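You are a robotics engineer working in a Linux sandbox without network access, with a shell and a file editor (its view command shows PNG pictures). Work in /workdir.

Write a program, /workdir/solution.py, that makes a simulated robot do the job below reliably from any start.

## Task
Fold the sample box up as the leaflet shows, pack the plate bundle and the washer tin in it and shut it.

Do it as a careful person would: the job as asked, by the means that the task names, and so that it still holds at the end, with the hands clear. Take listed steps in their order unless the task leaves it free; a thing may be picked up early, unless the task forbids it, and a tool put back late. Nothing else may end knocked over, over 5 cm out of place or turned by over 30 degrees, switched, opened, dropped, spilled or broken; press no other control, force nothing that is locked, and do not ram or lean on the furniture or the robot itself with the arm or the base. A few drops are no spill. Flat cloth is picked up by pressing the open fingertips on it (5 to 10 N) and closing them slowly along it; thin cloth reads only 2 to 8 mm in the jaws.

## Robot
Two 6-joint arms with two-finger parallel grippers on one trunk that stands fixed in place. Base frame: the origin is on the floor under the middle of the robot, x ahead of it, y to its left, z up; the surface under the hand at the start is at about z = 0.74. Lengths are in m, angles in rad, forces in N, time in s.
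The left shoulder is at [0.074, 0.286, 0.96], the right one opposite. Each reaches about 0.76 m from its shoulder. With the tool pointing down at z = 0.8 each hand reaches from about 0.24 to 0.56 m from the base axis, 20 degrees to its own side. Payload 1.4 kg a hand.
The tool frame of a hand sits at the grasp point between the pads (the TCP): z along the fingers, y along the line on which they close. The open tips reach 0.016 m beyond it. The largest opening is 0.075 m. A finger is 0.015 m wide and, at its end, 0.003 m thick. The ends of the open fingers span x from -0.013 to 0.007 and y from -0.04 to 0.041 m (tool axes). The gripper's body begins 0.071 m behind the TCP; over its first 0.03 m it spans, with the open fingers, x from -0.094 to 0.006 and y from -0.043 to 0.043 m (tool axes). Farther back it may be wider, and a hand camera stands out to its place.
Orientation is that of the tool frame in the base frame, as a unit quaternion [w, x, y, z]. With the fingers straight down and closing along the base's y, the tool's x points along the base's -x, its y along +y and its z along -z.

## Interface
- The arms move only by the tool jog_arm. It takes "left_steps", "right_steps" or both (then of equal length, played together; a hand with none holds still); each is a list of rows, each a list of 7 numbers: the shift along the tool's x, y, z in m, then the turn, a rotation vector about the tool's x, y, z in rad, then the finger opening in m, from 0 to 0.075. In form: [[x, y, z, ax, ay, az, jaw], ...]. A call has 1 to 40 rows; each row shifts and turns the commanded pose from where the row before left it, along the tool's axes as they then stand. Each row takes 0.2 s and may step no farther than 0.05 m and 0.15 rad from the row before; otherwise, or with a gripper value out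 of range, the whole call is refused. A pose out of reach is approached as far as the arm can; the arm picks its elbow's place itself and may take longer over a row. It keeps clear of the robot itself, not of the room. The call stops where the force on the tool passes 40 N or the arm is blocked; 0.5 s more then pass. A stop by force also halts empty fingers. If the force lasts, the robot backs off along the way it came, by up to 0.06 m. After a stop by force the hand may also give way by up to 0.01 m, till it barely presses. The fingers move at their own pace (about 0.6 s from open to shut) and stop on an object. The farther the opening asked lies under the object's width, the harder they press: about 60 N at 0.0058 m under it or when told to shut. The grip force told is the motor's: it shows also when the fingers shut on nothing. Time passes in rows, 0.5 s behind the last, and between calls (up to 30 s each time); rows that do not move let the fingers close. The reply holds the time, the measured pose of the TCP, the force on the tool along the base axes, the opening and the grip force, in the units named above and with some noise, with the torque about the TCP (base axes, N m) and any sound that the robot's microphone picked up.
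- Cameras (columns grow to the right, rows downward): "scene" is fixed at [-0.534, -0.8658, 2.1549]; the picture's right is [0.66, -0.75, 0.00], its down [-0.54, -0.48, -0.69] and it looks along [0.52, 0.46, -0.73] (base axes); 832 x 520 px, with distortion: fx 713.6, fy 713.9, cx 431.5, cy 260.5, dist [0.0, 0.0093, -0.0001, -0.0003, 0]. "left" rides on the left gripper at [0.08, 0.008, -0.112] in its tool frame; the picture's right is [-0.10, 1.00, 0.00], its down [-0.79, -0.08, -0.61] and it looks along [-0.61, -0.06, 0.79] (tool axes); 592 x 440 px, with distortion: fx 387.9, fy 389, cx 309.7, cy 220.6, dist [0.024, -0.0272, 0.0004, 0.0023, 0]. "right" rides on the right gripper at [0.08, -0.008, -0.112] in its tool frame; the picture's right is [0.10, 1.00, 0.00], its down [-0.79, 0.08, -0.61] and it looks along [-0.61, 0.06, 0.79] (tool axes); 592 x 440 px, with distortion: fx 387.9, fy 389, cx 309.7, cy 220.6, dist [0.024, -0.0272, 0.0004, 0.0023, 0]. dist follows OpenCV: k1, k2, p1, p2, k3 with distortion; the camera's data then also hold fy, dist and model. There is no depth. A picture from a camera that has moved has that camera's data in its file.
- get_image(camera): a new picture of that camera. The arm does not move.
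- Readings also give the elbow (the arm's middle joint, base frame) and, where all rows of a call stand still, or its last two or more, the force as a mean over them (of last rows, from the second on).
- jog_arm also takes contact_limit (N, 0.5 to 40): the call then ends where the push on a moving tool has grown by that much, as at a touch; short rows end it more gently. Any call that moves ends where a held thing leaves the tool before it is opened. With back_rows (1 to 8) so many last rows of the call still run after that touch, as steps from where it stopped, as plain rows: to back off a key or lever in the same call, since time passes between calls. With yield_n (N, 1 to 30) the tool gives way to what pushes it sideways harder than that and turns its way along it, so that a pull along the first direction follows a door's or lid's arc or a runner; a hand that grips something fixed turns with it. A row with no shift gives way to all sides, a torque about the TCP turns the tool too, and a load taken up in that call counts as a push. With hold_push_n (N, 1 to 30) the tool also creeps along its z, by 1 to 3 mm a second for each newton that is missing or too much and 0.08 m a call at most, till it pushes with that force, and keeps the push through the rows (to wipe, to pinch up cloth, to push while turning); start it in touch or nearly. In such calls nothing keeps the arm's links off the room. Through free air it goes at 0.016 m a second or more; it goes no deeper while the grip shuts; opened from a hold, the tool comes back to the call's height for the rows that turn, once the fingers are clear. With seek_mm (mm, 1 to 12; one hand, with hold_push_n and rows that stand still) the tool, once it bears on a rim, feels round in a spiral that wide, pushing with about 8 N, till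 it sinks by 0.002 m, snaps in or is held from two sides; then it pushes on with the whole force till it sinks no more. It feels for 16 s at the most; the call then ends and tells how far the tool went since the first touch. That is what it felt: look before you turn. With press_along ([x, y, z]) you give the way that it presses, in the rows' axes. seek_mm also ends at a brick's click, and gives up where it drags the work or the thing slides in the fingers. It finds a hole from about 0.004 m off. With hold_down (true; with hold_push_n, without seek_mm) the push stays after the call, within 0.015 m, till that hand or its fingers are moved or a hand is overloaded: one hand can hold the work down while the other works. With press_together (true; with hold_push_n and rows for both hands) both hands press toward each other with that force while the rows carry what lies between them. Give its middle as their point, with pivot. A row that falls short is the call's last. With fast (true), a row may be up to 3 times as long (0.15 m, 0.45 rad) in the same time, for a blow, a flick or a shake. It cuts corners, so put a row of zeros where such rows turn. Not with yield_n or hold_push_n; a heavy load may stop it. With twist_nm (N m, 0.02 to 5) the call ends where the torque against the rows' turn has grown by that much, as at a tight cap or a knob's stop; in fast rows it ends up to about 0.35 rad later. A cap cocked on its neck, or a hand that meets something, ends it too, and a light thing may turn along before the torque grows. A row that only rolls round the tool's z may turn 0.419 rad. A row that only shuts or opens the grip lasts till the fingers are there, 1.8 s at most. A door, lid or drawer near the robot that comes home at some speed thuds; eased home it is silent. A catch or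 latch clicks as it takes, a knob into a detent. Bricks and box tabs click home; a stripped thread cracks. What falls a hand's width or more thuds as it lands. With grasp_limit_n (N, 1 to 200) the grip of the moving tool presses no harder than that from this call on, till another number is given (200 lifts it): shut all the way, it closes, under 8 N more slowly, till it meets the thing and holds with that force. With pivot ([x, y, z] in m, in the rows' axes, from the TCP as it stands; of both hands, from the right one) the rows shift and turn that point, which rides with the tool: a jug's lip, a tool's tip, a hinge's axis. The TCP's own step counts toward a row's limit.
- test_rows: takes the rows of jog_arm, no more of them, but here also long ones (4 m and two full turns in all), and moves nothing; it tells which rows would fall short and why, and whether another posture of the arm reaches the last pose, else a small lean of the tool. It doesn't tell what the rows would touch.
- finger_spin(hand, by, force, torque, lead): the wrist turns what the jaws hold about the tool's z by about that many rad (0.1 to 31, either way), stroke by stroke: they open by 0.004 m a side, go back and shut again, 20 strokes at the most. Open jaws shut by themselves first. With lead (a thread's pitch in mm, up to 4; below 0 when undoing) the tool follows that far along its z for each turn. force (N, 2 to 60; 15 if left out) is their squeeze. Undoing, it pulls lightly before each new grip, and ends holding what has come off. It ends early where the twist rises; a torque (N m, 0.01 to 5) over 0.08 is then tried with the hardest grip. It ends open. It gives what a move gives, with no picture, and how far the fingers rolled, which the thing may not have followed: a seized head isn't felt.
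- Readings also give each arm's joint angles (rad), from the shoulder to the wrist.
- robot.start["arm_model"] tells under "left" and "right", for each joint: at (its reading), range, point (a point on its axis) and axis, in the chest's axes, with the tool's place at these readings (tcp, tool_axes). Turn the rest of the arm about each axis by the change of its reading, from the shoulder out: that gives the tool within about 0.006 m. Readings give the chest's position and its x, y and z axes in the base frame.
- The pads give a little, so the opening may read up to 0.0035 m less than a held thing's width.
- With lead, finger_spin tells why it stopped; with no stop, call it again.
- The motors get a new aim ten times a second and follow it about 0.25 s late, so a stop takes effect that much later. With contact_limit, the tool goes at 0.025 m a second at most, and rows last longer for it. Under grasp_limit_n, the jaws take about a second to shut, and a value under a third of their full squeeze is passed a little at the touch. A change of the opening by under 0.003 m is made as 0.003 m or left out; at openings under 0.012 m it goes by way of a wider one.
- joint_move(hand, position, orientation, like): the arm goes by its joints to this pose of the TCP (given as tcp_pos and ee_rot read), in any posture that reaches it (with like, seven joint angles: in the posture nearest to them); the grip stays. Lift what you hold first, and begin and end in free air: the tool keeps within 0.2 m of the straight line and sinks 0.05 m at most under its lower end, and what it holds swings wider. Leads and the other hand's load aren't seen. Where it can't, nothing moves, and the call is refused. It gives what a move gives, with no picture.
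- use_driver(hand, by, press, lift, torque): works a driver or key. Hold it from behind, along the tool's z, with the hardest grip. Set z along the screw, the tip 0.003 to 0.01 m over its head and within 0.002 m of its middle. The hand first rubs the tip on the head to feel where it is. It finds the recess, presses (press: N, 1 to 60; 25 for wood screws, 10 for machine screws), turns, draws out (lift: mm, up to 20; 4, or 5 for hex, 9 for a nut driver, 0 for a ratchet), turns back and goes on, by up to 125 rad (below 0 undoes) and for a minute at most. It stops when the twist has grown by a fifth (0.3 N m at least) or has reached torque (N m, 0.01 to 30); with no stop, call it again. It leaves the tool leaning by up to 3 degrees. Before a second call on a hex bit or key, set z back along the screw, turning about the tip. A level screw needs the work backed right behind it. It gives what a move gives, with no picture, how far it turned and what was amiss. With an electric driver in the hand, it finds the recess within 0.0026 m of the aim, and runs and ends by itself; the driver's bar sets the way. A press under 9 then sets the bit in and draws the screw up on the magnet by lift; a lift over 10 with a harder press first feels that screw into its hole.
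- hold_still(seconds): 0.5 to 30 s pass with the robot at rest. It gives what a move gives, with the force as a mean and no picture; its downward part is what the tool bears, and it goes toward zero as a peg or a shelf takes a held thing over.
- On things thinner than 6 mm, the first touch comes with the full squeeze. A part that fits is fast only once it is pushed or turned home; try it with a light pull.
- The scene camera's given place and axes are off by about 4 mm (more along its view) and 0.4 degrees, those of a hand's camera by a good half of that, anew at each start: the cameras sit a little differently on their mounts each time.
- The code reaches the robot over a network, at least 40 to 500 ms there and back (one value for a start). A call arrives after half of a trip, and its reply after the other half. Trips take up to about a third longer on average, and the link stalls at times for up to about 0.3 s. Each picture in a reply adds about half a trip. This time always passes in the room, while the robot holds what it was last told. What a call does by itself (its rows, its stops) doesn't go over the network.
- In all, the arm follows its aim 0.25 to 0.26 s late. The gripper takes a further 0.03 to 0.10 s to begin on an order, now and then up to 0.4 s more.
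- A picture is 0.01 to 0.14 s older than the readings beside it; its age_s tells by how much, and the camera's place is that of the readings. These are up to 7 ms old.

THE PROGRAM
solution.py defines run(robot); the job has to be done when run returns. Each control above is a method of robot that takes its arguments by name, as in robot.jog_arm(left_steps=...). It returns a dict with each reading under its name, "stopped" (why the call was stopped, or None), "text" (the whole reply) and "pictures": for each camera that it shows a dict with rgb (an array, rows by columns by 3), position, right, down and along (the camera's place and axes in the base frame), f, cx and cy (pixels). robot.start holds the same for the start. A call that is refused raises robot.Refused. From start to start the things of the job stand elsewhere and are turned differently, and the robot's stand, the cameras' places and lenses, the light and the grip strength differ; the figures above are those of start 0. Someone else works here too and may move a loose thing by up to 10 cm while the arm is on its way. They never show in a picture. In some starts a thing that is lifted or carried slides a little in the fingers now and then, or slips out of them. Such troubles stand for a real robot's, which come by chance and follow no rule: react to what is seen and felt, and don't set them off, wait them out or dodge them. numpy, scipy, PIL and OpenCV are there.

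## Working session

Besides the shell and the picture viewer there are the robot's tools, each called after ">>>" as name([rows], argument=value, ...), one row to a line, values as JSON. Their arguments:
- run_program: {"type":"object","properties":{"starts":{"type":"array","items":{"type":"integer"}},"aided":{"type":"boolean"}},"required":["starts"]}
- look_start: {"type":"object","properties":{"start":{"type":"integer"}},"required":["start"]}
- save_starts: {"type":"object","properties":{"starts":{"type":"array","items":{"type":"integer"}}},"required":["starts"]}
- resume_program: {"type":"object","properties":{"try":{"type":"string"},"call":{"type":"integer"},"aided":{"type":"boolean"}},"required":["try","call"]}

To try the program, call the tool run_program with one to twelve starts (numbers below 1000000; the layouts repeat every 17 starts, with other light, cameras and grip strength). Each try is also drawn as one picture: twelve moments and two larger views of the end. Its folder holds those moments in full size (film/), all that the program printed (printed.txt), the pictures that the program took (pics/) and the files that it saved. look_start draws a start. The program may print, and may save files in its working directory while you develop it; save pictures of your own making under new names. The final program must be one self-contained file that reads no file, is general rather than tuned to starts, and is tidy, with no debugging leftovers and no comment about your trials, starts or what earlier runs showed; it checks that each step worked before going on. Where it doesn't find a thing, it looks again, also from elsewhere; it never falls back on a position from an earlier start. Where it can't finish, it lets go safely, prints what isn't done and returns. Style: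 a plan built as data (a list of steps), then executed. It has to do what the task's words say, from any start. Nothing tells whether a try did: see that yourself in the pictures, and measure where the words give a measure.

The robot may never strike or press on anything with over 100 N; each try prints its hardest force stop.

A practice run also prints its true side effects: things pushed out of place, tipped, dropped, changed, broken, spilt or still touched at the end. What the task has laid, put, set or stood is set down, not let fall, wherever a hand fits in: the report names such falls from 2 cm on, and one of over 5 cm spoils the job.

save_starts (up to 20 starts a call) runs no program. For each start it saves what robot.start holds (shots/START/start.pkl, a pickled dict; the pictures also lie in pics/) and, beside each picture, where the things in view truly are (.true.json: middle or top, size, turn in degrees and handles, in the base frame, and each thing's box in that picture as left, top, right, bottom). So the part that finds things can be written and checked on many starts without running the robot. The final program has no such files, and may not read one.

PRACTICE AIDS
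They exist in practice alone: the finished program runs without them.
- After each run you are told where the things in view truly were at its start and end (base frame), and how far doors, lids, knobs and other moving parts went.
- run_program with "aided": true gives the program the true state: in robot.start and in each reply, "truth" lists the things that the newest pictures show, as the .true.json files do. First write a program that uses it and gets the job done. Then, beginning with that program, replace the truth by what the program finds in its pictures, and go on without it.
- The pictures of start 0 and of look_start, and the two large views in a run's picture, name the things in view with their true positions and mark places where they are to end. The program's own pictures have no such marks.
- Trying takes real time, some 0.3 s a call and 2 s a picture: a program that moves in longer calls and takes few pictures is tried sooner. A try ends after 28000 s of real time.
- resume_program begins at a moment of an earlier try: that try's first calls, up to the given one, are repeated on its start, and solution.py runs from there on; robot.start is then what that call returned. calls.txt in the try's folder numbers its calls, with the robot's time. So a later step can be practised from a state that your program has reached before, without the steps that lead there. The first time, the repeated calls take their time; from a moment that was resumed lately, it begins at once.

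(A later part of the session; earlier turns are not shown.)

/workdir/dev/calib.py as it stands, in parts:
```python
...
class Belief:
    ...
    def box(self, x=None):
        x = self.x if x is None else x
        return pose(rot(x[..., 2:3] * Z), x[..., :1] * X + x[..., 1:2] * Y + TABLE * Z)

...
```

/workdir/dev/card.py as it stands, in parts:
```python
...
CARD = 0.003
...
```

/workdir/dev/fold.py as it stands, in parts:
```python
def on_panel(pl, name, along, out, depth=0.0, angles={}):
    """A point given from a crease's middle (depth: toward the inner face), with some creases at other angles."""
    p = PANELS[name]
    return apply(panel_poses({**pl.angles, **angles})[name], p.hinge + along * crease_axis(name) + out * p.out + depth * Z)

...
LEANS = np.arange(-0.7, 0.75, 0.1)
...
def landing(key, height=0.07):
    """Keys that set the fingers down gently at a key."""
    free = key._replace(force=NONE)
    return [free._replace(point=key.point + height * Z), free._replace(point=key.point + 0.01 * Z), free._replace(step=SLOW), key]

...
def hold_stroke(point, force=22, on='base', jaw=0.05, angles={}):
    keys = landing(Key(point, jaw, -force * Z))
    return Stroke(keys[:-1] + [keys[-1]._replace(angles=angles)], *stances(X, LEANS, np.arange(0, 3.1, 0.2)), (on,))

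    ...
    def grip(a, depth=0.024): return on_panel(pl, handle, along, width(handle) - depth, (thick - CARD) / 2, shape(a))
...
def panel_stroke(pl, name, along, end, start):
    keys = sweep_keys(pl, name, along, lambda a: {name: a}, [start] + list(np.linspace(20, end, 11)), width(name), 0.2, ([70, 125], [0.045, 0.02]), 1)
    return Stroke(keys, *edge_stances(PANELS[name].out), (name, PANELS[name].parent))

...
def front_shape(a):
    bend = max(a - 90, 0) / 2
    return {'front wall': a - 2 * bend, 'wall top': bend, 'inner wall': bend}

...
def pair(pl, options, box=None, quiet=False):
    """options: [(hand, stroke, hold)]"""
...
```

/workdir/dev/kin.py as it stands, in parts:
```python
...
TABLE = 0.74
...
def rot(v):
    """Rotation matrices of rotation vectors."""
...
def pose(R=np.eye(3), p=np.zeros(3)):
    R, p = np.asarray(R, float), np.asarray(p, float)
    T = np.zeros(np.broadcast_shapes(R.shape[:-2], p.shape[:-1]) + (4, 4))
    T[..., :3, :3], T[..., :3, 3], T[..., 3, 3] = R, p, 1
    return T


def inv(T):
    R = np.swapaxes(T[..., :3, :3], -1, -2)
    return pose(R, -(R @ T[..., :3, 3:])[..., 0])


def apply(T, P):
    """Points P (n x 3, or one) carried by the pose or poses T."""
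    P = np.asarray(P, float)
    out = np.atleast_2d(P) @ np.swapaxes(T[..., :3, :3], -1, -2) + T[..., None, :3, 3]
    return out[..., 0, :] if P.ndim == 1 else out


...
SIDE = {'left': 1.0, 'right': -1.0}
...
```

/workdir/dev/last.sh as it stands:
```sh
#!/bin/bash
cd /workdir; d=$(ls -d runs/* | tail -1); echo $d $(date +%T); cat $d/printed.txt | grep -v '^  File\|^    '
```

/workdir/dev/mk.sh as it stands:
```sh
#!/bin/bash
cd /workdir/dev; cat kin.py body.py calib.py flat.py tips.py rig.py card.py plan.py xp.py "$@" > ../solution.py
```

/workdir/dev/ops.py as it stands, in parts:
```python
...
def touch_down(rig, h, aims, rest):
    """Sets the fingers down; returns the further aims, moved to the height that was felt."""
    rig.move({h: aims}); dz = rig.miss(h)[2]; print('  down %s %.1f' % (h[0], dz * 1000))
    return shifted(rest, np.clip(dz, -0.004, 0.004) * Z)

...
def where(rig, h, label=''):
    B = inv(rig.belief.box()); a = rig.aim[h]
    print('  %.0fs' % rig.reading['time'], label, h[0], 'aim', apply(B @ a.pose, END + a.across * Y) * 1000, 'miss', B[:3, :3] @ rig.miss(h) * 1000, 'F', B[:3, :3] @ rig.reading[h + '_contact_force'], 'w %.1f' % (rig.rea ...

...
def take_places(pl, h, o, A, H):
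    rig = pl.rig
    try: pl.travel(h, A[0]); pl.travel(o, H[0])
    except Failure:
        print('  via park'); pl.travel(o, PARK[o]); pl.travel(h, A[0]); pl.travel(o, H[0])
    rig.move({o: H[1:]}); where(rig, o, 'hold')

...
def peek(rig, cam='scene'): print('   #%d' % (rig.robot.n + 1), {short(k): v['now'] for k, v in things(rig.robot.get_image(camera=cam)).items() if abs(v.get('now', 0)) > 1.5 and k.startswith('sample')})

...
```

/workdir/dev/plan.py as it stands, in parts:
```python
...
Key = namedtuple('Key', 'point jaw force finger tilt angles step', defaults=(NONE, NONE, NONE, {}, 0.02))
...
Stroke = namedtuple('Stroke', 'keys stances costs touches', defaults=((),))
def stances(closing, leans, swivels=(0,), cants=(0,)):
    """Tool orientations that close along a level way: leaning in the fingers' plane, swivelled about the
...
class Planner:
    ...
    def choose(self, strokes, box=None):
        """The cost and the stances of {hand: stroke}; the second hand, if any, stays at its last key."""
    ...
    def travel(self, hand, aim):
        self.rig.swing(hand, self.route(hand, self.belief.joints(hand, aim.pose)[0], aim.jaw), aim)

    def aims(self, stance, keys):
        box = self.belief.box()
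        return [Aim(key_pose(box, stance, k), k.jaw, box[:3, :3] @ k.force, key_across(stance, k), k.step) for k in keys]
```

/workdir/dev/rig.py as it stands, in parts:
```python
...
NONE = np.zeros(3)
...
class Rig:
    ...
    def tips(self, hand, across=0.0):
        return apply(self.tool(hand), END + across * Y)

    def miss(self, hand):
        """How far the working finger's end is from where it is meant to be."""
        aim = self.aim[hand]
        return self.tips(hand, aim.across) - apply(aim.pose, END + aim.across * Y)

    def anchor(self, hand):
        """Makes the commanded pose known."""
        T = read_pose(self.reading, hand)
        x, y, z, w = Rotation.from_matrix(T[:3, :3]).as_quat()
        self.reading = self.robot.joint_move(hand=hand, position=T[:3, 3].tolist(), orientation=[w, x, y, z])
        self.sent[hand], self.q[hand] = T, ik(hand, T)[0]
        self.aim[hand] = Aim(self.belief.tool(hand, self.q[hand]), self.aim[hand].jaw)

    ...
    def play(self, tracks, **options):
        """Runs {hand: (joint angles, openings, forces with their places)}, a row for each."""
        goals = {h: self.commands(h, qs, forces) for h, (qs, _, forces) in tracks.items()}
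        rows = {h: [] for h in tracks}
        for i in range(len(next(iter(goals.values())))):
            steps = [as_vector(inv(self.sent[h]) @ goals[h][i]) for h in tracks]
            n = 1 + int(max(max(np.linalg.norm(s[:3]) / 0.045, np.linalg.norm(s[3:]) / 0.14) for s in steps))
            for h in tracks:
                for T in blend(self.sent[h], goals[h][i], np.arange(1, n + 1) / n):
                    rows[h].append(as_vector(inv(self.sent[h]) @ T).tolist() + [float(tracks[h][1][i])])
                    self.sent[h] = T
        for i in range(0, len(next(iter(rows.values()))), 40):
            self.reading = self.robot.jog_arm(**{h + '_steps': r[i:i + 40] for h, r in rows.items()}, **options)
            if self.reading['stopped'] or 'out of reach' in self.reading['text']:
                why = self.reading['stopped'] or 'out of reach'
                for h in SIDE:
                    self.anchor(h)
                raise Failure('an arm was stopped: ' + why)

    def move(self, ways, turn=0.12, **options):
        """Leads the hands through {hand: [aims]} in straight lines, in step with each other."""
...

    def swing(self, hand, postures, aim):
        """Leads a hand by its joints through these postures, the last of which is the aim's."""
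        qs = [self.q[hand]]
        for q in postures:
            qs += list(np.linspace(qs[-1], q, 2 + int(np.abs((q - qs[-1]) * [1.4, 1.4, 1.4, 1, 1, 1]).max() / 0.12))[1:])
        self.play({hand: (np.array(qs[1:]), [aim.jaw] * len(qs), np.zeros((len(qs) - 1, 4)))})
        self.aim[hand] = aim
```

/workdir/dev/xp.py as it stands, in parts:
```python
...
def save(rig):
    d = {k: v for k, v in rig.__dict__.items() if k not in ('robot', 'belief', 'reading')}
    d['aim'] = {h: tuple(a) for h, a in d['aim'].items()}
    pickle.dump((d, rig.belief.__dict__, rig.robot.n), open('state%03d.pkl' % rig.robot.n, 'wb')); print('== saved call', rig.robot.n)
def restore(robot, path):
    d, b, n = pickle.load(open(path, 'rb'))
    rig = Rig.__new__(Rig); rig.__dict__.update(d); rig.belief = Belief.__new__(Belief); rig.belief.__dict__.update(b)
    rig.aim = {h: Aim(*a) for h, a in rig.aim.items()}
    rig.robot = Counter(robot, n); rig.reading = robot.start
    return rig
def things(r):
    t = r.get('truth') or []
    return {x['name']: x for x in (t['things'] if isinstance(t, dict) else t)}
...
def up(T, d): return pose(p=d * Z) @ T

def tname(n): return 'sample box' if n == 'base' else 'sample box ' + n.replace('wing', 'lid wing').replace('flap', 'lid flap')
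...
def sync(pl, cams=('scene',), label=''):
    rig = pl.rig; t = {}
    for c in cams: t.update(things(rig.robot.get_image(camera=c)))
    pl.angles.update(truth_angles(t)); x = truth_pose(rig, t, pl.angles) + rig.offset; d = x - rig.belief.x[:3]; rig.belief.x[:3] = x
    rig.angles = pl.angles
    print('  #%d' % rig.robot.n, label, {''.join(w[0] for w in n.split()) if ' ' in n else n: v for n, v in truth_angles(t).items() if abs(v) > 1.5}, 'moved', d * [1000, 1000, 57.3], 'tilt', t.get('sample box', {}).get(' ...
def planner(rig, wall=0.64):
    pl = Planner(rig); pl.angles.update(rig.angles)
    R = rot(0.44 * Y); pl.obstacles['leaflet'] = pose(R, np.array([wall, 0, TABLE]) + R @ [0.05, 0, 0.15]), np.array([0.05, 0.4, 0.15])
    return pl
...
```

>>> resume_program(try="036_start11", call=43, aided=true)

```text
start 11: the program crashed; ended at 270 s after 47 calls; force stops 0; side effects: none; picture: runs/042_start11/film.png
truly, at the start (base frame, m): sample box middle [0.434, 0.087, 0.741], turned -180.0 degrees; plate bundle middle [0.375, -0.301, 0.748], turned -54.0 degrees; sample box inside top [0.434, 0.085, 0.743], turned -180.0 degrees; washer tin middle [0.567, -0.323, 0.748], turned -119.0 degrees; folded work shirt middle [0.49, 0.546, 0.769], turned -89.0 degrees; sample box inner wall middle [0.434, 0.257, 0.741], turned to -0.0 degrees (shut 90.0, open 0.0); sample box right front ear middle [0.32, 0.194, 0.741], turned to -0.0 degrees (shut 90.0, open 0.0); folded work shirt middle [0.507, 0.551, 0.749], turned -91.0 degrees; sample box wall top middle [0.434, 0.227, 0.741], turned to -0.0 degrees (shut 90.0, open 0.0); sample box front wall middle [0.434, 0.196, 0.741], turned to -0.0 degrees (shut 90.0, open 0.0); top tool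 cabinet drawer middle [-0.1, -0.717, 0.872], slid to 0.0 (shut 0.0, open 0.375); sample box lid flap middle [0.435, -0.226, 0.741], turned to 0.0 degrees (shut 90.0, open 0.0); sample box right side middle [0.32, 0.087, 0.741], turned to -0.0 degrees (shut 90.0, open 0.0); sample box left front ear middle [0.548, 0.195, 0.741], turned to -0.0 degrees (shut 90.0, open 0.0); second tool cabinet drawer middle [-0.1, -0.717, 0.779], slid to 0.0 (shut 0.0, open 0.375); sample box right lid wing middle [0.331, -0.13, 0.741], turned to 0.0 degrees (shut 90.0, open 0.0)
truly, at the end (base frame, m): sample box middle [0.4, 0.088, 0.742], turned 180.0 degrees; plate bundle middle [0.375, -0.301, 0.748], turned -54.0 degrees; washer tin middle [0.567, -0.323, 0.748], turned -119.0 degrees; sample box left front ear middle [0.468, 0.166, 0.777], turned to 90.6 degrees (shut 90.0, open 0.0); sample box back wall middle [0.4, -0.021, 0.741], turned to 0.0 degrees (shut 90.0, open 0.0); sample box front wall middle [0.401, 0.198, 0.742], turned to -0.0 degrees (shut 90.0, open 0.0); sample box left back ear middle [0.496, -0.019, 0.767], turned to -1.1 degrees (shut 90.0, open 0.0); sample box right back ear middle [0.306, -0.019, 0.768], turned to -8.9 degrees (shut 90.0, open 0.0); sample box wall top middle [0.401, 0.229, 0.742], turned to -0.0 degrees (shut 90.0, open 0.0); sample box left side middle [0.495, 0.088, 0.768], turned to 72.0 degrees (shut 90.0, open 0.0); sample box inner wall middle [0.401, 0.259, 0.742], turned to -0.0 degrees (shut 90.0, open 0.0); sample box lid middle [0.4, -0.125, 0.741], turned to -0.0 degrees (shut 90.0, open 0.0); sample box right side middle [0.31, 0.089, 0.769], turned to 82.8 degrees (shut 90.0, open 0.0); sample box right front ear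 middle [0.306, 0.196, 0.768], turned to -9.0 degrees (shut 90.0, open 0.0); sample box left lid wing middle [0.503, -0.128, 0.742], turned to 1.2 degrees (shut 90.0, open 0.0); sample box right lid wing middle [0.297, -0.128, 0.742], turned to 1.3 degrees (shut 90.0, open 0.0)
truly, parts that move: sample box inner wall turns from 90 (shut) to 0 (open) degrees: -0 at the start, -0 to -0 on the way, -0 at the end; sample box right front ear turns from 90 (shut) to 0 (open) degrees: -0 at the start, -23.7 to 0.2 on the way, -9 at the end; sample box wall top turns from 90 (shut) to 0 (open) degrees: -0 at the start, -0 to -0 on the way, -0 at the end; sample box front wall turns from 90 (shut) to 0 (open) degrees: -0 at the start, -1.8 to 1.9 on the way, -0 at the end; top tool cabinet drawer slides from 0 (shut) to 375 (open) mm: 0 at the start, 0 to 0 on the way, 0 at the end; sample box lid flap turns from 90 (shut) to 0 (open) degrees: 0 at the start, 0 to 0.2 on the way, 0.2 at the end; sample box right side turns from 90 (shut) to 0 (open) degrees: -0 at the start, -0 to 145 on the way, 82.8 at the end; sample box left front ear turns from 90 (shut) to 0 (open) degrees: -0 at the start, -2.8 to 158 on the way, 90.6 at the end
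 7mm 1deg
   #60 {'rs': 33.0, 'ls': 80.2, 'fw': 1.9, 'bw': 4.4, 'rlw': 10.7, 'lid': 9.6}
  #65 free {'rs': 9.9, 'ls': 78.5} moved [0.4 0.  0.3] tilt 0
== saved call 65
--- right side
pair left cost 0.05 [ 0.   0.3 -1. ] [ 0.  -1.  -0.3] hold [  0. 110.   3.] [-0. -0. -1.] [ 1.  0. -0.] time 4.4
  via park
  220s hold r aim [ -0. 110.   3.] miss [ 3.3 -1.3  0.1] F [-0.5 -1.  24.4] w 50.0 lag 72mm 7deg
  down l -0.1
  229s  l aim [ 44.1 -30.   10.9] miss [12.9 -1.9 16.5] F [ 3.4 -1.3 15.4] w 20.6 lag 26mm 3deg
  #73 want 170 {'rs': 143.2, 'rfe': -18.3, 'rbe': -18.2, 'ls': 78.5} moved [ 0.3  0.1 -0.2] tilt 0
  #78 free {'rs': 82.8, 'rfe': -9.0, 'rbe': -9.0, 'ls': 78.5} moved [ 0.1 -0.  -0. ] tilt 0
== saved call 78
--- left front ear
pair left cost 1.59 [ 0.  0. -1.] [0.4 0.9 0. ] hold [  0. 110.   3.] [ 0.1 -0.1 -1. ] [ 0.7 -0.7  0.1] time 0.3
  250s hold r aim [ -0.  110.    3.8] miss [ 0.2  0.6 -0.4] F [ 1.5  0.8 14.4] w 50.0 lag 47mm 6deg
  254s  l aim [ -63.2 -112.8   16. ] miss [11.   5.6 -1.5] F [-1.2 -1.8 -0.3] w 0.0 lag 8mm 2deg
   #83 {'lfe': 55.4, 'bw': 2.1, 'fw': -1.8, 'rbe': -9.0, 'ls': 93.4, 'rs': 82.8, 'rfe': -9.0}
  259s  l aim [-63.  -43.7  16. ] miss [-4.7 -0.6  1.2] F [ 2.3 -0.6 -0.3] w 0.0 lag 7mm 1deg
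   #86 {'lfe': 158.0, 'ls': 72.0, 'rbe': -8.9, 'rs': 82.8}
  #90 free {'rs': 82.8, 'rfe': -9.0, 'rbe': -8.9, 'ls': 72.0, 'lfe': 90.6} moved [-0.1  0.   0. ] tilt 0
== saved call 90
--- right front ear
pair left cost 250.56 [ 0.2  0.1 -1. ] [0.4 0.9 0.1] hold [  0. 110.   3.] [ 0. -0. -1.] [-0.4  0.9 -0. ] time 0.3
Traceback (most recent call last):
  File "solution.py", line 1054, in run
    for n in ('left front ear', 'right front ear'): fold_ear(pl, 'left', n, (0, 0.11, 0.003), 'back wall'); save(rig)
                                                    ~~~~~~~~^^^^^^^^^^^^^^^^^^^^^^^^^^^^^^^^^^^^^^^^^^^^^^
  File "solution.py", line 1029, in fold_ear
    h, o, st, A, H = pair(pl, [(h, ear_stroke(pl, name), hold_stroke(np.array(spot), 12, on))]); take_places(pl, h, o, A, H)
                     ~~~~^^^^^^^^^^^^^^^^^^^^^^^^^^^^^^^^^^^^^^^^^^^^^^^^^^^^^^^^^^^^^^^^^^^^^^
  File "solution.py", line 965, in pair
    if cost > 100: raise Failure('no stance')
                   ^^^^^^^^^^^^^^^^^^^^^^^^^^
<run_path>.Failure: no stance
```

```bash
cd /workdir; dev/last.sh | grep -v 'hold [lr]' | cut -c1-170 | head -70
```

```text
runs/042_start11 00:18:07
--- left side
pair left cost 0.14 [-0.   0.3 -1. ] [-0.1  1.   0.3] hold [ 20. 110.   3.] [-0.  0. -1.] [ 0.6 -0.8 -0. ] time 0.7
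  down l -0.5
  147s  l aim [-44.1 -30.   12.3] miss [-19.2   2.7  13.2] F [-1.9  0.4  9.7] w 20.4 lag 53mm 9deg
  #49 want 170 {'ls': 136.6, 'lfe': -2.5, 'lbe': -2.7} moved [-0.5  0.3  0.3] tilt 0
  #54 free {'ls': 78.6} moved [-0.   0.2 -0. ] tilt 0
== saved call 54
--- hoist right side
pair left cost 0.05 [ 0.   0.3 -1. ] [0.  1.  0.3] hold [107.5   0.    3. ] [ 0. -0. -1.] [-0.7  0.7 -0. ] time 1.5
  176s grip 60.1 l aim [-92.7 -30.   34.5] miss [1.5 0.9 1.3] F [ 1.  -0.5  2.1] w 2.0 lag 5mm 0deg
  180s up l aim [-40.4 -30.  133.8] miss [ 0.4  0.6 -2.7] F [-1.5  1.4 -3. ] w 2.0 lag 7mm 1deg
   #60 {'rs': 33.0, 'ls': 80.2, 'fw': 1.9, 'bw': 4.4, 'rlw': 10.7, 'lid': 9.6}
  #65 free {'rs': 9.9, 'ls': 78.5} moved [0.4 0.  0.3] tilt 0
== saved call 65
--- right side
pair left cost 0.05 [ 0.   0.3 -1. ] [ 0.  -1.  -0.3] hold [  0. 110.   3.] [-0. -0. -1.] [ 1.  0. -0.] time 4.4
  via park
  down l -0.1
  229s  l aim [ 44.1 -30.   10.9] miss [12.9 -1.9 16.5] F [ 3.4 -1.3 15.4] w 20.6 lag 26mm 3deg
  #73 want 170 {'rs': 143.2, 'rfe': -18.3, 'rbe': -18.2, 'ls': 78.5} moved [ 0.3  0.1 -0.2] tilt 0
  #78 free {'rs': 82.8, 'rfe': -9.0, 'rbe': -9.0, 'ls': 78.5} moved [ 0.1 -0.  -0. ] tilt 0
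== saved call 78
--- left front ear
pair left cost 1.59 [ 0.  0. -1.] [0.4 0.9 0. ] hold [  0. 110.   3.] [ 0.1 -0.1 -1. ] [ 0.7 -0.7  0.1] time 0.3
  254s  l aim [ -63.2 -112.8   16. ] miss [11.   5.6 -1.5] F [-1.2 -1.8 -0.3] w 0.0 lag 8mm 2deg
   #83 {'lfe': 55.4, 'bw': 2.1, 'fw': -1.8, 'rbe': -9.0, 'ls': 93.4, 'rs': 82.8, 'rfe': -9.0}
  259s  l aim [-63.  -43.7  16. ] miss [-4.7 -0.6  1.2] F [ 2.3 -0.6 -0.3] w 0.0 lag 7mm 1deg
   #86 {'lfe': 158.0, 'ls': 72.0, 'rbe': -8.9, 'rs': 82.8}
  #90 free {'rs': 82.8, 'rfe': -9.0, 'rbe': -8.9, 'ls': 72.0, 'lfe': 90.6} moved [-0.1  0.   0. ] tilt 0
== saved call 90
--- right front ear
pair left cost 250.56 [ 0.2  0.1 -1. ] [0.4 0.9 0.1] hold [  0. 110.   3.] [ 0. -0. -1.] [-0.4  0.9 -0. ] time 0.3
Traceback (most recent call last):
<run_path>.Failure: no stance
```

```bash
cd /workdir/dev; cat > e30.py <<'E'
def run(robot):
    rig = restore(robot, '/workdir/runs/036_start11/state043.pkl'); pl = planner(rig, 0.66)
    name = 'left side'; st = panel_stroke(pl, name, -0.03, 138, 10)
    h, o, st, A, H = pair(pl, [('left', st, hold_stroke(np.array([0.02, 0.11, CARD]), on='back wall', angles={name: 135}))]); take_places(pl, h, o, A, H)
    A = touch_down(rig, h, A[1:4], A); rig.move({h: A[4:-3]})
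    back = [a._replace(force=NONE) for a in A[-2:-8:-1]]
    for secs in (0, 0, 0, 30, 30, 60):
        rig.move({h: A[-3:] if rig.aim[h].force.any() else A[-6:]}); peek(rig, h)
        for _ in range(secs // 30): rig.robot.hold_still(seconds=30)
        if secs: peek(rig, h)
        rig.move({h: back}); print('after', secs); peek(rig, h)
    rig.robot.hold_still(seconds=20); peek(rig, h)
E
./mk.sh fold.py ops.py e30.py
```

```text
(no output)
```

>>> resume_program(try="036_start11", call=43, aided=true)

```text
start 11: the program ran to its end; ended at 333 s after 38 calls; force stops 0; side effects: sample box back is still touched; picture: runs/043_start11/film.png
truly, at the start (base frame, m): sample box middle [0.434, 0.087, 0.741], turned -180.0 degrees; plate bundle middle [0.375, -0.301, 0.748], turned -54.0 degrees; sample box inside top [0.434, 0.085, 0.743], turned -180.0 degrees; washer tin middle [0.567, -0.323, 0.748], turned -119.0 degrees; folded work shirt middle [0.49, 0.546, 0.769], turned -89.0 degrees; sample box inner wall middle [0.434, 0.257, 0.741], turned to -0.0 degrees (shut 90.0, open 0.0); sample box right front ear middle [0.32, 0.194, 0.741], turned to -0.0 degrees (shut 90.0, open 0.0); folded work shirt middle [0.507, 0.551, 0.749], turned -91.0 degrees; sample box wall top middle [0.434, 0.227, 0.741], turned to -0.0 degrees (shut 90.0, open 0.0); sample box front wall middle [0.434, 0.196, 0.741], turned to -0.0 degrees (shut 90.0, open 0.0); top tool cabinet drawer middle [-0.1, -0.717, 0.872], slid to 0.0 (shut 0.0, open 0.375); sample box lid flap middle [0.435, -0.226, 0.741], turned to 0.0 degrees (shut 90.0, open 0.0); sample box right side middle [0.32, 0.087, 0.741], turned to -0.0 degrees (shut 90.0, open 0.0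); sample box left front ear middle [0.548, 0.195, 0.741], turned to -0.0 degrees (shut 90.0, open 0.0); second tool cabinet drawer middle [-0.1, -0.717, 0.779], slid to 0.0 (shut 0.0, open 0.375); sample box right lid wing middle [0.331, -0.13, 0.741], turned to 0.0 degrees (shut 90.0, open 0.0)
truly, at the end (base frame, m): sample box middle [0.399, 0.088, 0.741], turned 180.0 degrees; plate bundle middle [0.375, -0.301, 0.748], turned -54.0 degrees; sample box inside top [0.399, 0.086, 0.743], turned 180.0 degrees; washer tin middle [0.567, -0.323, 0.748], turned -119.0 degrees; sample box back wall middle [0.399, -0.021, 0.741], turned to 0.0 degrees (shut 90.0, open 0.0); sample box left side middle [0.49, 0.088, 0.769], turned to 81.6 degrees (shut 90.0, open 0.0); sample box left front ear middle [0.49, 0.196, 0.769], turned to -1.1 degrees (shut 90.0, open 0.0); sample box right back ear middle [0.285, -0.019, 0.742], turned to 1.1 degrees (shut 90.0, open 0.0); sample box lid middle [0.399, -0.125, 0.741], turned to 0.0 degrees (shut 90.0, open 0.0); sample box left back ear middle [0.49, -0.02, 0.769], turned to -1.1 degrees (shut 90.0, open 0.0); sample box right lid wing middle [0.295, -0.128, 0.742], turned to 0.2 degrees (shut 90.0, open 0.0); sample box front wall middle [0.399, 0.197, 0.742], turned to 0.0 degrees (shut 90.0, open 0.0); sample box right side middle [0.285, 0.088, 0.742], turned to 1.0 degrees (shut 90.0, open 0.0); sample box wall top middle [0.399, 0.228, 0.742], turned to -0.0 degrees (shut 90.0, open 0.0); sample box left lid wing middle [0.502, -0.129, 0.742], turned to 1.1 degrees (shut 90.0, open 0.0); sample box inner wall middle [0.399, 0.259, 0.742], turned to -0.0 degrees (shut 90.0, open 0.0)
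truly, parts that move: sample box inner wall turns from 90 (shut) to 0 (open) degrees: -0 at the start, -0 to -0 on the way, -0 at the end; sample box right front ear turns from 90 (shut) to 0 (open) degrees: -0 at the start, -0 to -0 on the way, 0 at the end; sample box wall top turns from 90 (shut) to 0 (open) degrees: -0 at the start, -0 to -0 on the way, -0 at the end; sample box front wall turns from 90 (shut) to 0 (open) degrees: -0 at the start, -0 to 0.8 on the way, 0 at the end; top tool cabinet drawer slides from 0 (shut) to 375 (open) mm: 0 at the start, 0 to 0 on the way, 0 at the end; sample box lid flap turns from 90 (shut) to 0 (open) degrees: 0 at the start, 0 to 0.2 on the way, 0.2 at the end; sample box right side turns from 90 (shut) to 0 (open) degrees: -0 at the start, -0 to 1.2 on the way, 1 at the end; sample box left front ear turns from 90 (shut) to 0 (open) degrees: -0 at the start, -3.5 to 0.3 on the way, -1.1 at the end
pair left cost 0.13 [-0.   0.3 -1. ] [-0.1  1.   0.3] hold [ 20. 110.   3.] [-0.  0. -1.] [ 0.7 -0.7 -0. ] time 0.4
  138s hold r aim [ 20. 110.   3.] miss [ 0.4  1.2 -0.6] F [ 0.9  0.2 24. ] w 50.0 lag 77mm 11deg
  down l 0.1
   #50 {'ls': 135.7, 'lbe': -1.6}
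after 0
   #52 {'ls': 71.8}
   #54 {'ls': 136.2, 'lfe': -2.1, 'lbe': -2.3}
after 0
   #56 {'ls': 76.6}
   #58 {'ls': 136.3, 'lfe': -2.3, 'lbe': -2.4}
after 0
   #60 {'ls': 78.9}
   #62 {'ls': 136.9, 'lfe': -3.0, 'lbe': -3.2}
   #64 {'ls': 137.1, 'lfe': -3.5, 'lbe': -3.6}
after 30
   #66 {'ls': 81.6}
   #68 {'ls': 136.6, 'lfe': -2.4, 'lbe': -2.7}
   #70 {'ls': 136.7, 'lfe': -2.9, 'lbe': -3.0}
after 30
   #72 {'ls': 81.6}
   #74 {'ls': 136.3, 'lfe': -2.2, 'lbe': -2.4}
   #77 {'ls': 136.6, 'lfe': -2.8, 'lbe': -2.9}
after 60
   #79 {'ls': 81.6}
   #81 {'ls': 81.6}
```

```bash
cd /workdir/dev; cat > e30.py <<'E'
def pk(rig, h, label):
    t = things(rig.robot.get_image(camera=h)); B = inv(rig.belief.box()); a = rig.aim[h]
    print('#%d' % rig.robot.n, label, apply(B, rig.tips(h, a.across)) * 1000, 'F', B[:3, :3] @ rig.reading[h + '_contact_force'], 'w%.0f' % (1000 * rig.reading[h + '_grip_width']), [t.get(tname(n), {}).get('now') for n in ('front wall', 'wall top', 'inner wall', 'left side', 'left front ear')])
def run(robot):
    rig = restore(robot, '/workdir/runs/041_start11/state177.pkl'); pl = planner(rig, 0.66); h = 'left'; B = rig.belief.box()
    R = B[:3, :3].T @ rig.aim[h].pose[:3, :3]
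    def go(y, z, F, jaw, label='', n=1):
        rig.move({h: pl.aims(R, [Key(np.array([-0.015, y, z]), jaw, np.array(F, float), Y, step=0.007)] * n)})
        if label: pk(rig, h, label)
    for cycle in range(4):
        go(-0.04, 0.055, (0, 0, -14), 0.052, 'press')
        if rig.tips(h)[2] < TABLE + 0.045: break
        go(-0.04, 0.064, (0, 0, -1), 0.052, 'ease')
    save(rig)
    for a, F in ((220, 4), (240, 3), (260, 1)):
        p = on_panel(pl, 'inner wall', 0.015, 0.037, -0.0015, front_shape(a)); go(p[1], p[2], (0, -1, -F), p[1] + 0.085, str(a))
        if rig.miss(h)[2] > 0.015: return
    save(rig)
    for w in (0.012, 0.009, 0.006):
        go(-0.083 + w + 0.003, 0.022, (0, 0, 0), w, '', 3); print(rig.reading['text'][-200:] if 'lick' in rig.reading['text'] else '', rig.reading['left_finger_force']); pk(rig, h, 'grip')
    go(-0.063, 0.022, (0, 0, 0), 0.03, 'open', 3); save(rig)
E
./mk.sh fold.py ops.py e30.py
```

```text
(no output)
```

>>> resume_program(try="041_start11", call=177, aided=true)

```text
start 11: the program crashed; ended at 492 s after 11 calls; force stops 0; side effects: sample box front is still touched; sample box inner is still touched; sample box right side is still touched; picture: runs/044_start11/film.png
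truly, at the start (base frame, m): sample box middle [0.434, 0.087, 0.741], turned -180.0 degrees; plate bundle middle [0.375, -0.301, 0.748], turned -54.0 degrees; sample box inside top [0.434, 0.085, 0.743], turned -180.0 degrees; washer tin middle [0.567, -0.323, 0.748], turned -119.0 degrees; folded work shirt middle [0.49, 0.546, 0.769], turned -89.0 degrees; sample box inner wall middle [0.434, 0.257, 0.741], turned to -0.0 degrees (shut 90.0, open 0.0); sample box right front ear middle [0.32, 0.194, 0.741], turned to -0.0 degrees (shut 90.0, open 0.0); folded work shirt middle [0.507, 0.551, 0.749], turned -91.0 degrees; sample box wall top middle [0.434, 0.227, 0.741], turned to -0.0 degrees (shut 90.0, open 0.0); sample box front wall middle [0.434, 0.196, 0.741], turned to -0.0 degrees (shut 90.0, open 0.0); top tool cabinet drawer middle [-0.1, -0.717, 0.872], slid to 0.0 (shut 0.0, open 0.375); sample box lid flap middle [0.435, -0.226, 0.741], turned to 0.0 degrees (shut 90.0, open 0.0); sample box right side middle [0.32, 0.087, 0.741], turned to -0.0 degrees (shut 90.0, open 0.0); sample box left front ear middle [0.548, 0.195, 0.741], turned to -0.0 degrees (shut 90.0, open 0.0); second tool cabinet drawer middle [-0.1, -0.717, 0.779], slid to 0.0 (shut 0.0, open 0.375); sample box right lid wing middle [0.331, -0.13, 0.741], turned to 0.0 degrees (shut 90.0, open 0.0)
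truly, at the end (base frame, m): sample box middle [0.399, 0.09, 0.742], turned -177.0 degrees; plate bundle middle [0.375, -0.301, 0.748], turned -54.0 degrees; sample box inside top [0.399, 0.089, 0.743], turned -177.0 degrees; washer tin middle [0.567, -0.323, 0.748], turned -119.0 degrees; sample box wall top middle [0.395, 0.168, 0.799], turned to 51.3 degrees (shut 90.0, open 0.0); sample box inner wall middle [0.395, 0.163, 0.774], turned to 122.4 degrees (shut 90.0, open 0.0); sample box front wall middle [0.395, 0.172, 0.77], turned to 90.4 degrees (shut 90.0, open 0.0); sample box left front ear middle [0.453, 0.171, 0.771], turned to 89.9 degrees (shut 90.0, open 0.0); sample box right back ear middle [0.345, 0.007, 0.769], turned to 85.1 degrees (shut 90.0, open 0.0); sample box right side middle [0.312, 0.086, 0.77], turned to 89.6 degrees (shut 90.0, open 0.0); sample box left side middle [0.486, 0.094, 0.77], turned to 87.5 degrees (shut 90.0, open 0.0); sample box back wall middle [0.404, -0.019, 0.742], turned to 0.2 degrees (shut 90.0, open 0.0); sample box left back ear middle [0.461, 0.013, 0.77], turned to 85.8 degrees (shut 90.0, open 0.0); sample box right lid wing middle [0.305, -0.131, 0.742], turned to 1.1 degrees (shut 90.0, open 0.0); sample box lid middle [0.408, -0.123, 0.742], turned to 0.1 degrees (shut 90.0, open 0.0); sample box left lid wing middle [0.512, -0.121, 0.742], turned to 1.1 degrees (shut 90.0, open 0.0)
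truly, parts that move: sample box inner wall turns from 90 (shut) to 0 (open) degrees: -0 at the start, -0 to 122.5 on the way, 122.4 at the end; sample box right front ear turns from 90 (shut) to 0 (open) degrees: -0 at the start, -0 to 90.2 on the way, 90 at the end; sample box wall top turns from 90 (shut) to 0 (open) degrees: -0 at the start, -0 to 51.3 on the way, 51.3 at the end; sample box front wall turns from 90 (shut) to 0 (open) degrees: -0 at the start, -0 to 90.5 on the way, 90.4 at the end; top tool cabinet drawer slides from 0 (shut) to 375 (open) mm: 0 at the start, 0 to 0 on the way, 0 at the end; sample box lid flap turns from 90 (shut) to 0 (open) degrees: 0 at the start, 0 to 0 on the way, 0 at the end; sample box right side turns from 90 (shut) to 0 (open) degrees: -0 at the start, -0 to 89.6 on the way, 89.6 at the end; sample box left front ear turns from 90 (shut) to 0 (open) degrees: -0 at the start, -0 to 96.7 on the way, 89.9 at the end
#179 press [-15.5 -40.9  42.9] F [-0.2  1.1  3.6] w53 [89.4, 33.1, 84.3, 82.4, 91.2]
== saved call 179
#181 220 [-15.2 -47.5  37.4] F [1.7 0.2 3.7] w39 [88.9, 33.3, 95.2, 83.5, 90.0]
#183 240 [-15.4 -56.8  33.7] F [ 0.3 -1.6  5.3] w29 [90.1, 35.9, 106.2, 85.1, 91.0]
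#185 260 [-14.2 -67.9  33. ] F [ 0.6 -2.7  8.4] w17 [89.6, 42.2, 116.4, 87.2, 89.6]
== saved call 185
Traceback (most recent call last):
  File "solution.py", line 1066, in run
    go(-0.083 + w + 0.003, 0.022, (0, 0, 0), w, '', 3); print(rig.reading['text'][-200:] if 'lick' in rig.reading['text'] else '', rig.reading['left_finger_force']); pk(rig, h, 'grip')
    ~~^^^^^^^^^^^^^^^^^^^^^^^^^^^^^^^^^^^^^^^^^^^^^^^^
  File "solution.py", line 1054, in go
    rig.move({h: pl.aims(R, [Key(np.array([-0.015, y, z]), jaw, np.array(F, float), Y, step=0.007)] * n)})
    ~~~~~~~~^^^^^^^^^^^^^^^^^^^^^^^^^^^^^^^^^^^^^^^^^^^^^^^^^^^^^^^^^^^^^^^^^^^^^^^^^^^^^^^^^^^^^^^^^^^^^^
  File "solution.py", line 522, in move
    self.play(tracks, **options)
    ~~~~~~~~~^^^^^^^^^^^^^^^^^^^
  File "solution.py", line 499, in play
    raise Failure('an arm was stopped: ' + why)
<run_path>.Failure: an arm was stopped: stopped in row 3 (left hand): the held thing left the tool; the commanded pose is now the measured one
```

```bash
cd /workdir/dev; python3 - <<'E'
s=open('rig.py').read()
s=s.replace('''                for h in SIDE:
                    self.anchor(h)
                raise''','''                for h in tracks:
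                    self.anchor(h)
                raise''')
s=s.replace('''    def swing(self''','''    def grip(self, hand, jaw, rows=3, **options):
        """Opens or shuts the fingers where they stand."""
        self.aim[hand] = self.aim[hand]._replace(jaw=jaw)
        self.reading = self.robot.jog_arm(**{hand + '_steps': [[0.0] * 6 + [float(jaw)]] * rows}, **options)
        return self.reading[hand + '_grip_width']

    def swing(self''')
open('rig.py','w').write(s)
s=open('e30.py').read()
open('ops.py','a').write('\n'+s[:s.index('def run')].replace("for n in ('front wall', 'wall top', 'inner wall', 'left side', 'left front ear')])","for n in WATCH], 'grip %.0f' % rig.reading[h + '_finger_force'])")+"WATCH = ['front wall', 'wall top', 'inner wall', 'left side', 'right side']\n")
E
cat > e30.py <<'E'
def run(robot):
    rig = restore(robot, '/workdir/runs/044_start11/state185.pkl'); pl = planner(rig, 0.66); h = 'left'; B = rig.belief.box()
    R = B[:3, :3].T @ rig.aim[h].pose[:3, :3]
    def go(y, z, F, jaw, label='', n=1):
        rig.move({h: pl.aims(R, [Key(np.array([-0.015, y, z]), jaw, np.array(F, float), NONE, step=0.007)] * n)})
        if label: pk(rig, h, label)
    def say():
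        t = rig.reading['text']; print([l for l in t.split('\n') if 'sound' in l.lower() or 'click' in l.lower()], [k for k in rig.reading if 'sound' in k])
    go(-0.078, 0.016, (0, 0, 0), 0.024, 'deep'); say()
    for w in (0.014, 0.011, 0.008, 0.005):
        rig.grip(h, w, 5); say(); pk(rig, h, 'grip')
    save(rig)
    rig.grip(h, 0.018, 5); pk(rig, h, 'open'); save(rig)
    rig.grip(h, 0.04, 5); pk(rig, h, 'open'); save(rig)
E
./mk.sh fold.py ops.py e30.py
```

```text
(no output)
```

>>> resume_program(try="044_start11", call=185, aided=true)

```text
start 11: the program ran to its end; ended at 506 s after 14 calls; force stops 0; side effects: sample box inner is still touched; sample box right side is still touched; picture: runs/045_start11/film.png
truly, at the start (base frame, m): sample box middle [0.434, 0.087, 0.741], turned -180.0 degrees; plate bundle middle [0.375, -0.301, 0.748], turned -54.0 degrees; sample box inside top [0.434, 0.085, 0.743], turned -180.0 degrees; washer tin middle [0.567, -0.323, 0.748], turned -119.0 degrees; folded work shirt middle [0.49, 0.546, 0.769], turned -89.0 degrees; sample box inner wall middle [0.434, 0.257, 0.741], turned to -0.0 degrees (shut 90.0, open 0.0); sample box right front ear middle [0.32, 0.194, 0.741], turned to -0.0 degrees (shut 90.0, open 0.0); folded work shirt middle [0.507, 0.551, 0.749], turned -91.0 degrees; sample box wall top middle [0.434, 0.227, 0.741], turned to -0.0 degrees (shut 90.0, open 0.0); sample box front wall middle [0.434, 0.196, 0.741], turned to -0.0 degrees (shut 90.0, open 0.0); top tool cabinet drawer middle [-0.1, -0.717, 0.872], slid to 0.0 (shut 0.0, open 0.375); sample box lid flap middle [0.435, -0.226, 0.741], turned to 0.0 degrees (shut 90.0, open 0.0); sample box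 right side middle [0.32, 0.087, 0.741], turned to -0.0 degrees (shut 90.0, open 0.0); sample box left front ear middle [0.548, 0.195, 0.741], turned to -0.0 degrees (shut 90.0, open 0.0); second tool cabinet drawer middle [-0.1, -0.717, 0.779], slid to 0.0 (shut 0.0, open 0.375); sample box right lid wing middle [0.331, -0.13, 0.741], turned to 0.0 degrees (shut 90.0, open 0.0)
truly, at the end (base frame, m): sample box middle [0.399, 0.09, 0.742], turned -177.0 degrees; plate bundle middle [0.375, -0.301, 0.748], turned -54.0 degrees; sample box inside top [0.399, 0.088, 0.743], turned -177.0 degrees; washer tin middle [0.567, -0.323, 0.748], turned -119.0 degrees; sample box inner wall middle [0.395, 0.154, 0.778], turned to 106.0 degrees (shut 90.0, open 0.0); sample box front wall middle [0.395, 0.172, 0.769], turned to 88.4 degrees (shut 90.0, open 0.0); sample box wall top middle [0.395, 0.17, 0.799], turned to 45.1 degrees (shut 90.0, open 0.0); sample box left front ear middle [0.453, 0.171, 0.77], turned to 89.4 degrees (shut 90.0, open 0.0); sample box right back ear middle [0.345, 0.006, 0.769], turned to 85.0 degrees (shut 90.0, open 0.0); sample box right side middle [0.312, 0.086, 0.769], turned to 89.5 degrees (shut 90.0, open 0.0); sample box left side middle [0.486, 0.094, 0.769], turned to 87.6 degrees (shut 90.0, open 0.0); sample box back wall middle [0.404, -0.019, 0.742], turned to -0.0 degrees (shut 90.0, open 0.0); sample box left back ear middle [0.461, 0.012, 0.77], turned to 85.8 degrees (shut 90.0, open 0.0); sample box right lid wing middle [0.306, -0.132, 0.742], turned to 1.1 degrees (shut 90.0, open 0.0); sample box lid middle [0.409, -0.123, 0.742], turned to 0.0 degrees (shut 90.0, open 0.0); sample box left lid wing middle [0.512, -0.121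, 0.742], turned to 1.0 degrees (shut 90.0, open 0.0)
truly, parts that move: sample box inner wall turns from 90 (shut) to 0 (open) degrees: -0 at the start, -0 to 122.9 on the way, 106 at the end; sample box right front ear turns from 90 (shut) to 0 (open) degrees: -0 at the start, -0 to 90 on the way, 89.5 at the end; sample box wall top turns from 90 (shut) to 0 (open) degrees: -0 at the start, -0 to 58.2 on the way, 45.1 at the end; sample box front wall turns from 90 (shut) to 0 (open) degrees: -0 at the start, -0 to 90.5 on the way, 88.4 at the end; top tool cabinet drawer slides from 0 (shut) to 375 (open) mm: 0 at the start, 0 to 0 on the way, 0 at the end; sample box lid flap turns from 90 (shut) to 0 (open) degrees: 0 at the start, 0 to 0 on the way, 0 at the end; sample box right side turns from 90 (shut) to 0 (open) degrees: -0 at the start, -0 to 89.6 on the way, 89.5 at the end; sample box left front ear turns from 90 (shut) to 0 (open) degrees: -0 at the start, -0 to 95.3 on the way, 89.4 at the end
#187 deep [-16.1 -74.2  22.2] F [-0.6  1.   1.8] w24 [89.7, 39.1, 117.4, 86.8, 89.5] grip 1
[] []
[] []
#189 grip [-16.1 -79.   21.6] F [ 1.  -0.4 -1.1] w12 [90.3, 49.1, 120.8, 87.4, 89.5] grip 7
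[] []
#191 grip [-16.  -79.3  21.3] F [ 0.1 -0.6  0.2] w12 [90.5, 53.0, 121.9, 87.6, 89.6] grip 7
[] []
#193 grip [-16.3 -79.9  20.9] F [-0.1  0.2  0.5] w8 [90.5, 57.2, 122.2, 87.7, 89.6] grip 47
[] []
#195 grip [-16.3 -80.2  20.9] F [-1.1 -0.7 -0.1] w8 [90.5, 58.2, 121.2, 87.8, 89.6] grip 32
== saved call 195
#197 open [-15.6 -78.4  21.4] F [-0.4  1.   0.5] w18 [89.8, 51.1, 116.6, 87.7, 89.5] grip 0
== saved call 197
#199 open [-16.4 -76.6  22.3] F [-0.3  0.8  1.4] w40 [88.4, 45.1, 106.0, 87.6, 89.5] grip 0
== saved call 199
```

```bash
cd /workdir/dev; cat > e30.py <<'E'
def run(robot):
    rig = restore(robot, '/workdir/runs/045_start11/state195.pkl'); pl = planner(rig, 0.66); h = 'left'; o = 'right'
    def say():
        t = rig.reading['text']; print([l for l in t.split('\n') if 'sound' in l.lower() or 'click' in l.lower()], [k for k in rig.reading if 'sound' in k])
    rig.grip(h, 0.014, 4); rig.grip(h, 0.0, 6, grasp_limit_n=9); pk(rig, h, 'light')
    a = rig.aim[o]._replace(force=NONE); rig.move({o: [a]}); rig.grip(o, 0.04); a = a._replace(jaw=0.04); rig.move({o: [a._replace(pose=up(a.pose, 0.06))]}); sync(pl, (h,))
    pl.angles.update({'wall top': 90, 'inner wall': 90})
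    best = (np.inf,)
    for x in (0.055, 0.07):
        keys = landing(Key(np.array([x, -0.078, 0.062]), 0.012, -20 * Z), 0.04)
        st = Stroke(keys, *stances(X, LEANS, (-0.6, -0.3, 0, 0.3, 0.6), (-0.4, -0.2, 0, 0.2, 0.4)), ('wall top',))
        cost, R = pl.choose({o: st}); print(x, cost, R[o][:, 2], R[o][:, 0])
        if cost < best[0]: best = cost, pl.aims(R[o], keys)
    A = best[1]; pl.travel(o, A[0]); rig.move({o: A[1:3]}); where(rig, o); save(rig)
    for F in (6, 12, 18, 24):
        rig.move({o: [A[3]._replace(force=-F * Z)]}); say(); where(rig, o); pk(rig, h, 'press')
    save(rig)
    rig.grip(h, 0.03, 5); say(); pk(rig, h, 'open'); save(rig)
    rig.move({o: [A[2], A[0]]}); say(); pk(rig, h, 'off'); save(rig)
E
./mk.sh fold.py ops.py e30.py
```

```text
(no output)
```

>>> resume_program(try="045_start11", call=195, aided=true)

```text
start 11: the program crashed; ended at 515 s after 9 calls; force stops 0; side effects: sample box front is still touched; sample box inner is still touched; picture: runs/046_start11/film.png
truly, at the start (base frame, m): sample box middle [0.434, 0.087, 0.741], turned -180.0 degrees; plate bundle middle [0.375, -0.301, 0.748], turned -54.0 degrees; sample box inside top [0.434, 0.085, 0.743], turned -180.0 degrees; washer tin middle [0.567, -0.323, 0.748], turned -119.0 degrees; folded work shirt middle [0.49, 0.546, 0.769], turned -89.0 degrees; sample box inner wall middle [0.434, 0.257, 0.741], turned to -0.0 degrees (shut 90.0, open 0.0); sample box right front ear middle [0.32, 0.194, 0.741], turned to -0.0 degrees (shut 90.0, open 0.0); folded work shirt middle [0.507, 0.551, 0.749], turned -91.0 degrees; sample box wall top middle [0.434, 0.227, 0.741], turned to -0.0 degrees (shut 90.0, open 0.0); sample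 box front wall middle [0.434, 0.196, 0.741], turned to -0.0 degrees (shut 90.0, open 0.0); top tool cabinet drawer middle [-0.1, -0.717, 0.872], slid to 0.0 (shut 0.0, open 0.375); sample box lid flap middle [0.435, -0.226, 0.741], turned to 0.0 degrees (shut 90.0, open 0.0); sample box right side middle [0.32, 0.087, 0.741], turned to -0.0 degrees (shut 90.0, open 0.0); sample box left front ear middle [0.548, 0.195, 0.741], turned to -0.0 degrees (shut 90.0, open 0.0); second tool cabinet drawer middle [-0.1, -0.717, 0.779], slid to 0.0 (shut 0.0, open 0.375); sample box right lid wing middle [0.331, -0.13, 0.741], turned to 0.0 degrees (shut 90.0, open 0.0)
truly, at the end (base frame, m): sample box middle [0.396, 0.089, 0.746], turned -178.0 degrees; plate bundle middle [0.375, -0.301, 0.748], turned -54.0 degrees; sample box inside top [0.396, 0.087, 0.747], turned -178.0 degrees; washer tin middle [0.567, -0.323, 0.748], turned -119.0 degrees; sample box inner wall middle [0.394, 0.164, 0.777], turned to 119.9 degrees (shut 90.0, open 0.0); sample box front wall middle [0.393, 0.17, 0.774], turned to 90.4 degrees (shut 90.0, open 0.0); sample box wall top middle [0.395, 0.167, 0.803], turned to 58.3 degrees (shut 90.0, open 0.0); sample box left front ear middle [0.452, 0.169, 0.773], turned to 90.0 degrees (shut 90.0, open 0.0); sample box right front ear middle [0.336, 0.165, 0.776], turned to 90.0 degrees (shut 90.0, open 0.0); sample box left side middle [0.484, 0.092, 0.77], turned to 87.9 degrees (shut 90.0, open 0.0); sample box right side middle [0.31, 0.086, 0.776], turned to 89.3 degrees (shut 90.0, open 0.0); sample box left back ear middle [0.458, 0.011, 0.772], turned to 85.7 degrees (shut 90.0, open 0.0); sample box right back ear middle [0.342, 0.006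, 0.775], turned to 85.0 degrees (shut 90.0, open 0.0); sample box back wall middle [0.4, -0.02, 0.745], turned to -0.0 degrees (shut 90.0, open 0.0); sample box lid middle [0.404, -0.124, 0.745], turned to 0.2 degrees (shut 90.0, open 0.0); sample box left lid wing middle [0.507, -0.123, 0.742], turned to 1.0 degrees (shut 90.0, open 0.0)
truly, parts that move: sample box inner wall turns from 90 (shut) to 0 (open) degrees: -0 at the start, -0 to 122.9 on the way, 119.9 at the end; sample box right front ear turns from 90 (shut) to 0 (open) degrees: -0 at the start, -0 to 90 on the way, 90 at the end; sample box wall top turns from 90 (shut) to 0 (open) degrees: -0 at the start, -0 to 58.3 on the way, 58.3 at the end; sample box front wall turns from 90 (shut) to 0 (open) degrees: -0 at the start, -0 to 90.5 on the way, 90.4 at the end; top tool cabinet drawer slides from 0 (shut) to 375 (open) mm: 0 at the start, 0 to 0 on the way, 0 at the end; sample box lid flap turns from 90 (shut) to 0 (open) degrees: 0 at the start, 0 to 0 on the way, 0 at the end; sample box right side turns from 90 (shut) to 0 (open) degrees: -0 at the start, -0 to 89.6 on the way, 89.3 at the end; sample box left front ear turns from 90 (shut) to 0 (open) degrees: -0 at the start, -0 to 90 on the way, 90 at the end
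#198 light [-15.5 -79.4  21.5] F [ 1.3 -0.2 -0.5] w11 [90.4, 54.9, 121.0, 87.8, 89.5] grip 5
  #202  {'fw': 90.5, 'wt': 58.1, 'iw': 120.0, 'rs': 89.3, 'rbe': 85.0, 'ls': 87.8, 'lfe': 90.0, 'lbe': 85.8} moved [ 1.9  0.6 -1. ] tilt 2
0.055 107.80859527132972 [ 0.  -0.6 -0.8] [ 0.   0.8 -0.6]
0.07 107.52116695395603 [-0.3 -0.2 -0.9] [-0.3  1.  -0.1]
Traceback (most recent call last):
  File "solution.py", line 1071, in run
    A = best[1]; pl.travel(o, A[0]); rig.move({o: A[1:3]}); where(rig, o); save(rig)
                 ~~~~~~~~~^^^^^^^^^
  File "solution.py", line 725, in travel
    self.rig.swing(hand, self.route(hand, self.belief.joints(hand, aim.pose)[0], aim.jaw), aim)
    ~~~~~~~~~~~~~~^^^^^^^^^^^^^^^^^^^^^^^^^^^^^^^^^^^^^^^^^^^^^^^^^^^^^^^^^^^^^^^^^^^^^^^^^^^^^
  File "solution.py", line 535, in swing
    self.play({hand: (np.array(qs[1:]), [aim.jaw] * len(qs), np.zeros((len(qs) - 1, 4)))})
    ~~~~~~~~~^^^^^^^^^^^^^^^^^^^^^^^^^^^^^^^^^^^^^^^^^^^^^^^^^^^^^^^^^^^^^^^^^^^^^^^^^^^^^
  File "solution.py", line 499, in play
    raise Failure('an arm was stopped: ' + why)
<run_path>.Failure: an arm was stopped: out of reach
```

```bash
cd /workdir/dev; cat > e30.py <<'E'
def run(robot):
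    rig = restore(robot, '/workdir/runs/045_start11/state195.pkl'); pl = planner(rig, 0.66); h = 'left'; o = 'right'; B = rig.belief.box()
    def say():
        t = rig.reading['text']; s = [l for l in t.split('\n') if 'sound' in l.lower() or 'click' in l.lower()]
        if s: print(s)
    R0 = B[:3, :3].T @ rig.aim[h].pose[:3, :3]; R = R0 @ rot(0.42 * Y); print(R0[:, 0], R[:, 2])
    if R[:, 2] @ R0[:, 0] < 0: R = R0 @ rot(-0.42 * Y)
    def go(R, x, z, F, jaw, label=''):
        rig.move({h: pl.aims(R, [Key(np.array([x, -0.079, z]), jaw, -F * Z, NONE, step=0.006)])}); say()
        if label: pk(rig, h, label)
    rig.grip(h, 0.016, 4); go(R0, 0.0, 0.035, 0, 0.016); go(R, 0.05, 0.035, 0, 0.016, 'leaned'); print(rig.q[h])
    rig.grip(h, 0.0, 6, grasp_limit_n=9); pk(rig, h, 'light'); save(rig)
    for z, F in ((0.025, 3), (0.018, 6), (0.015, 12), (0.015, 18), (0.015, 24)): go(R, 0.05, z, F, 0.0, 'press')
    save(rig)
    rig.grip(h, 0.03, 5); say(); pk(rig, h, 'open'); save(rig)
    go(R, 0.05, 0.04, 0, 0.03, 'off'); save(rig)
E
./mk.sh fold.py ops.py e30.py
```

```text
(no output)
```

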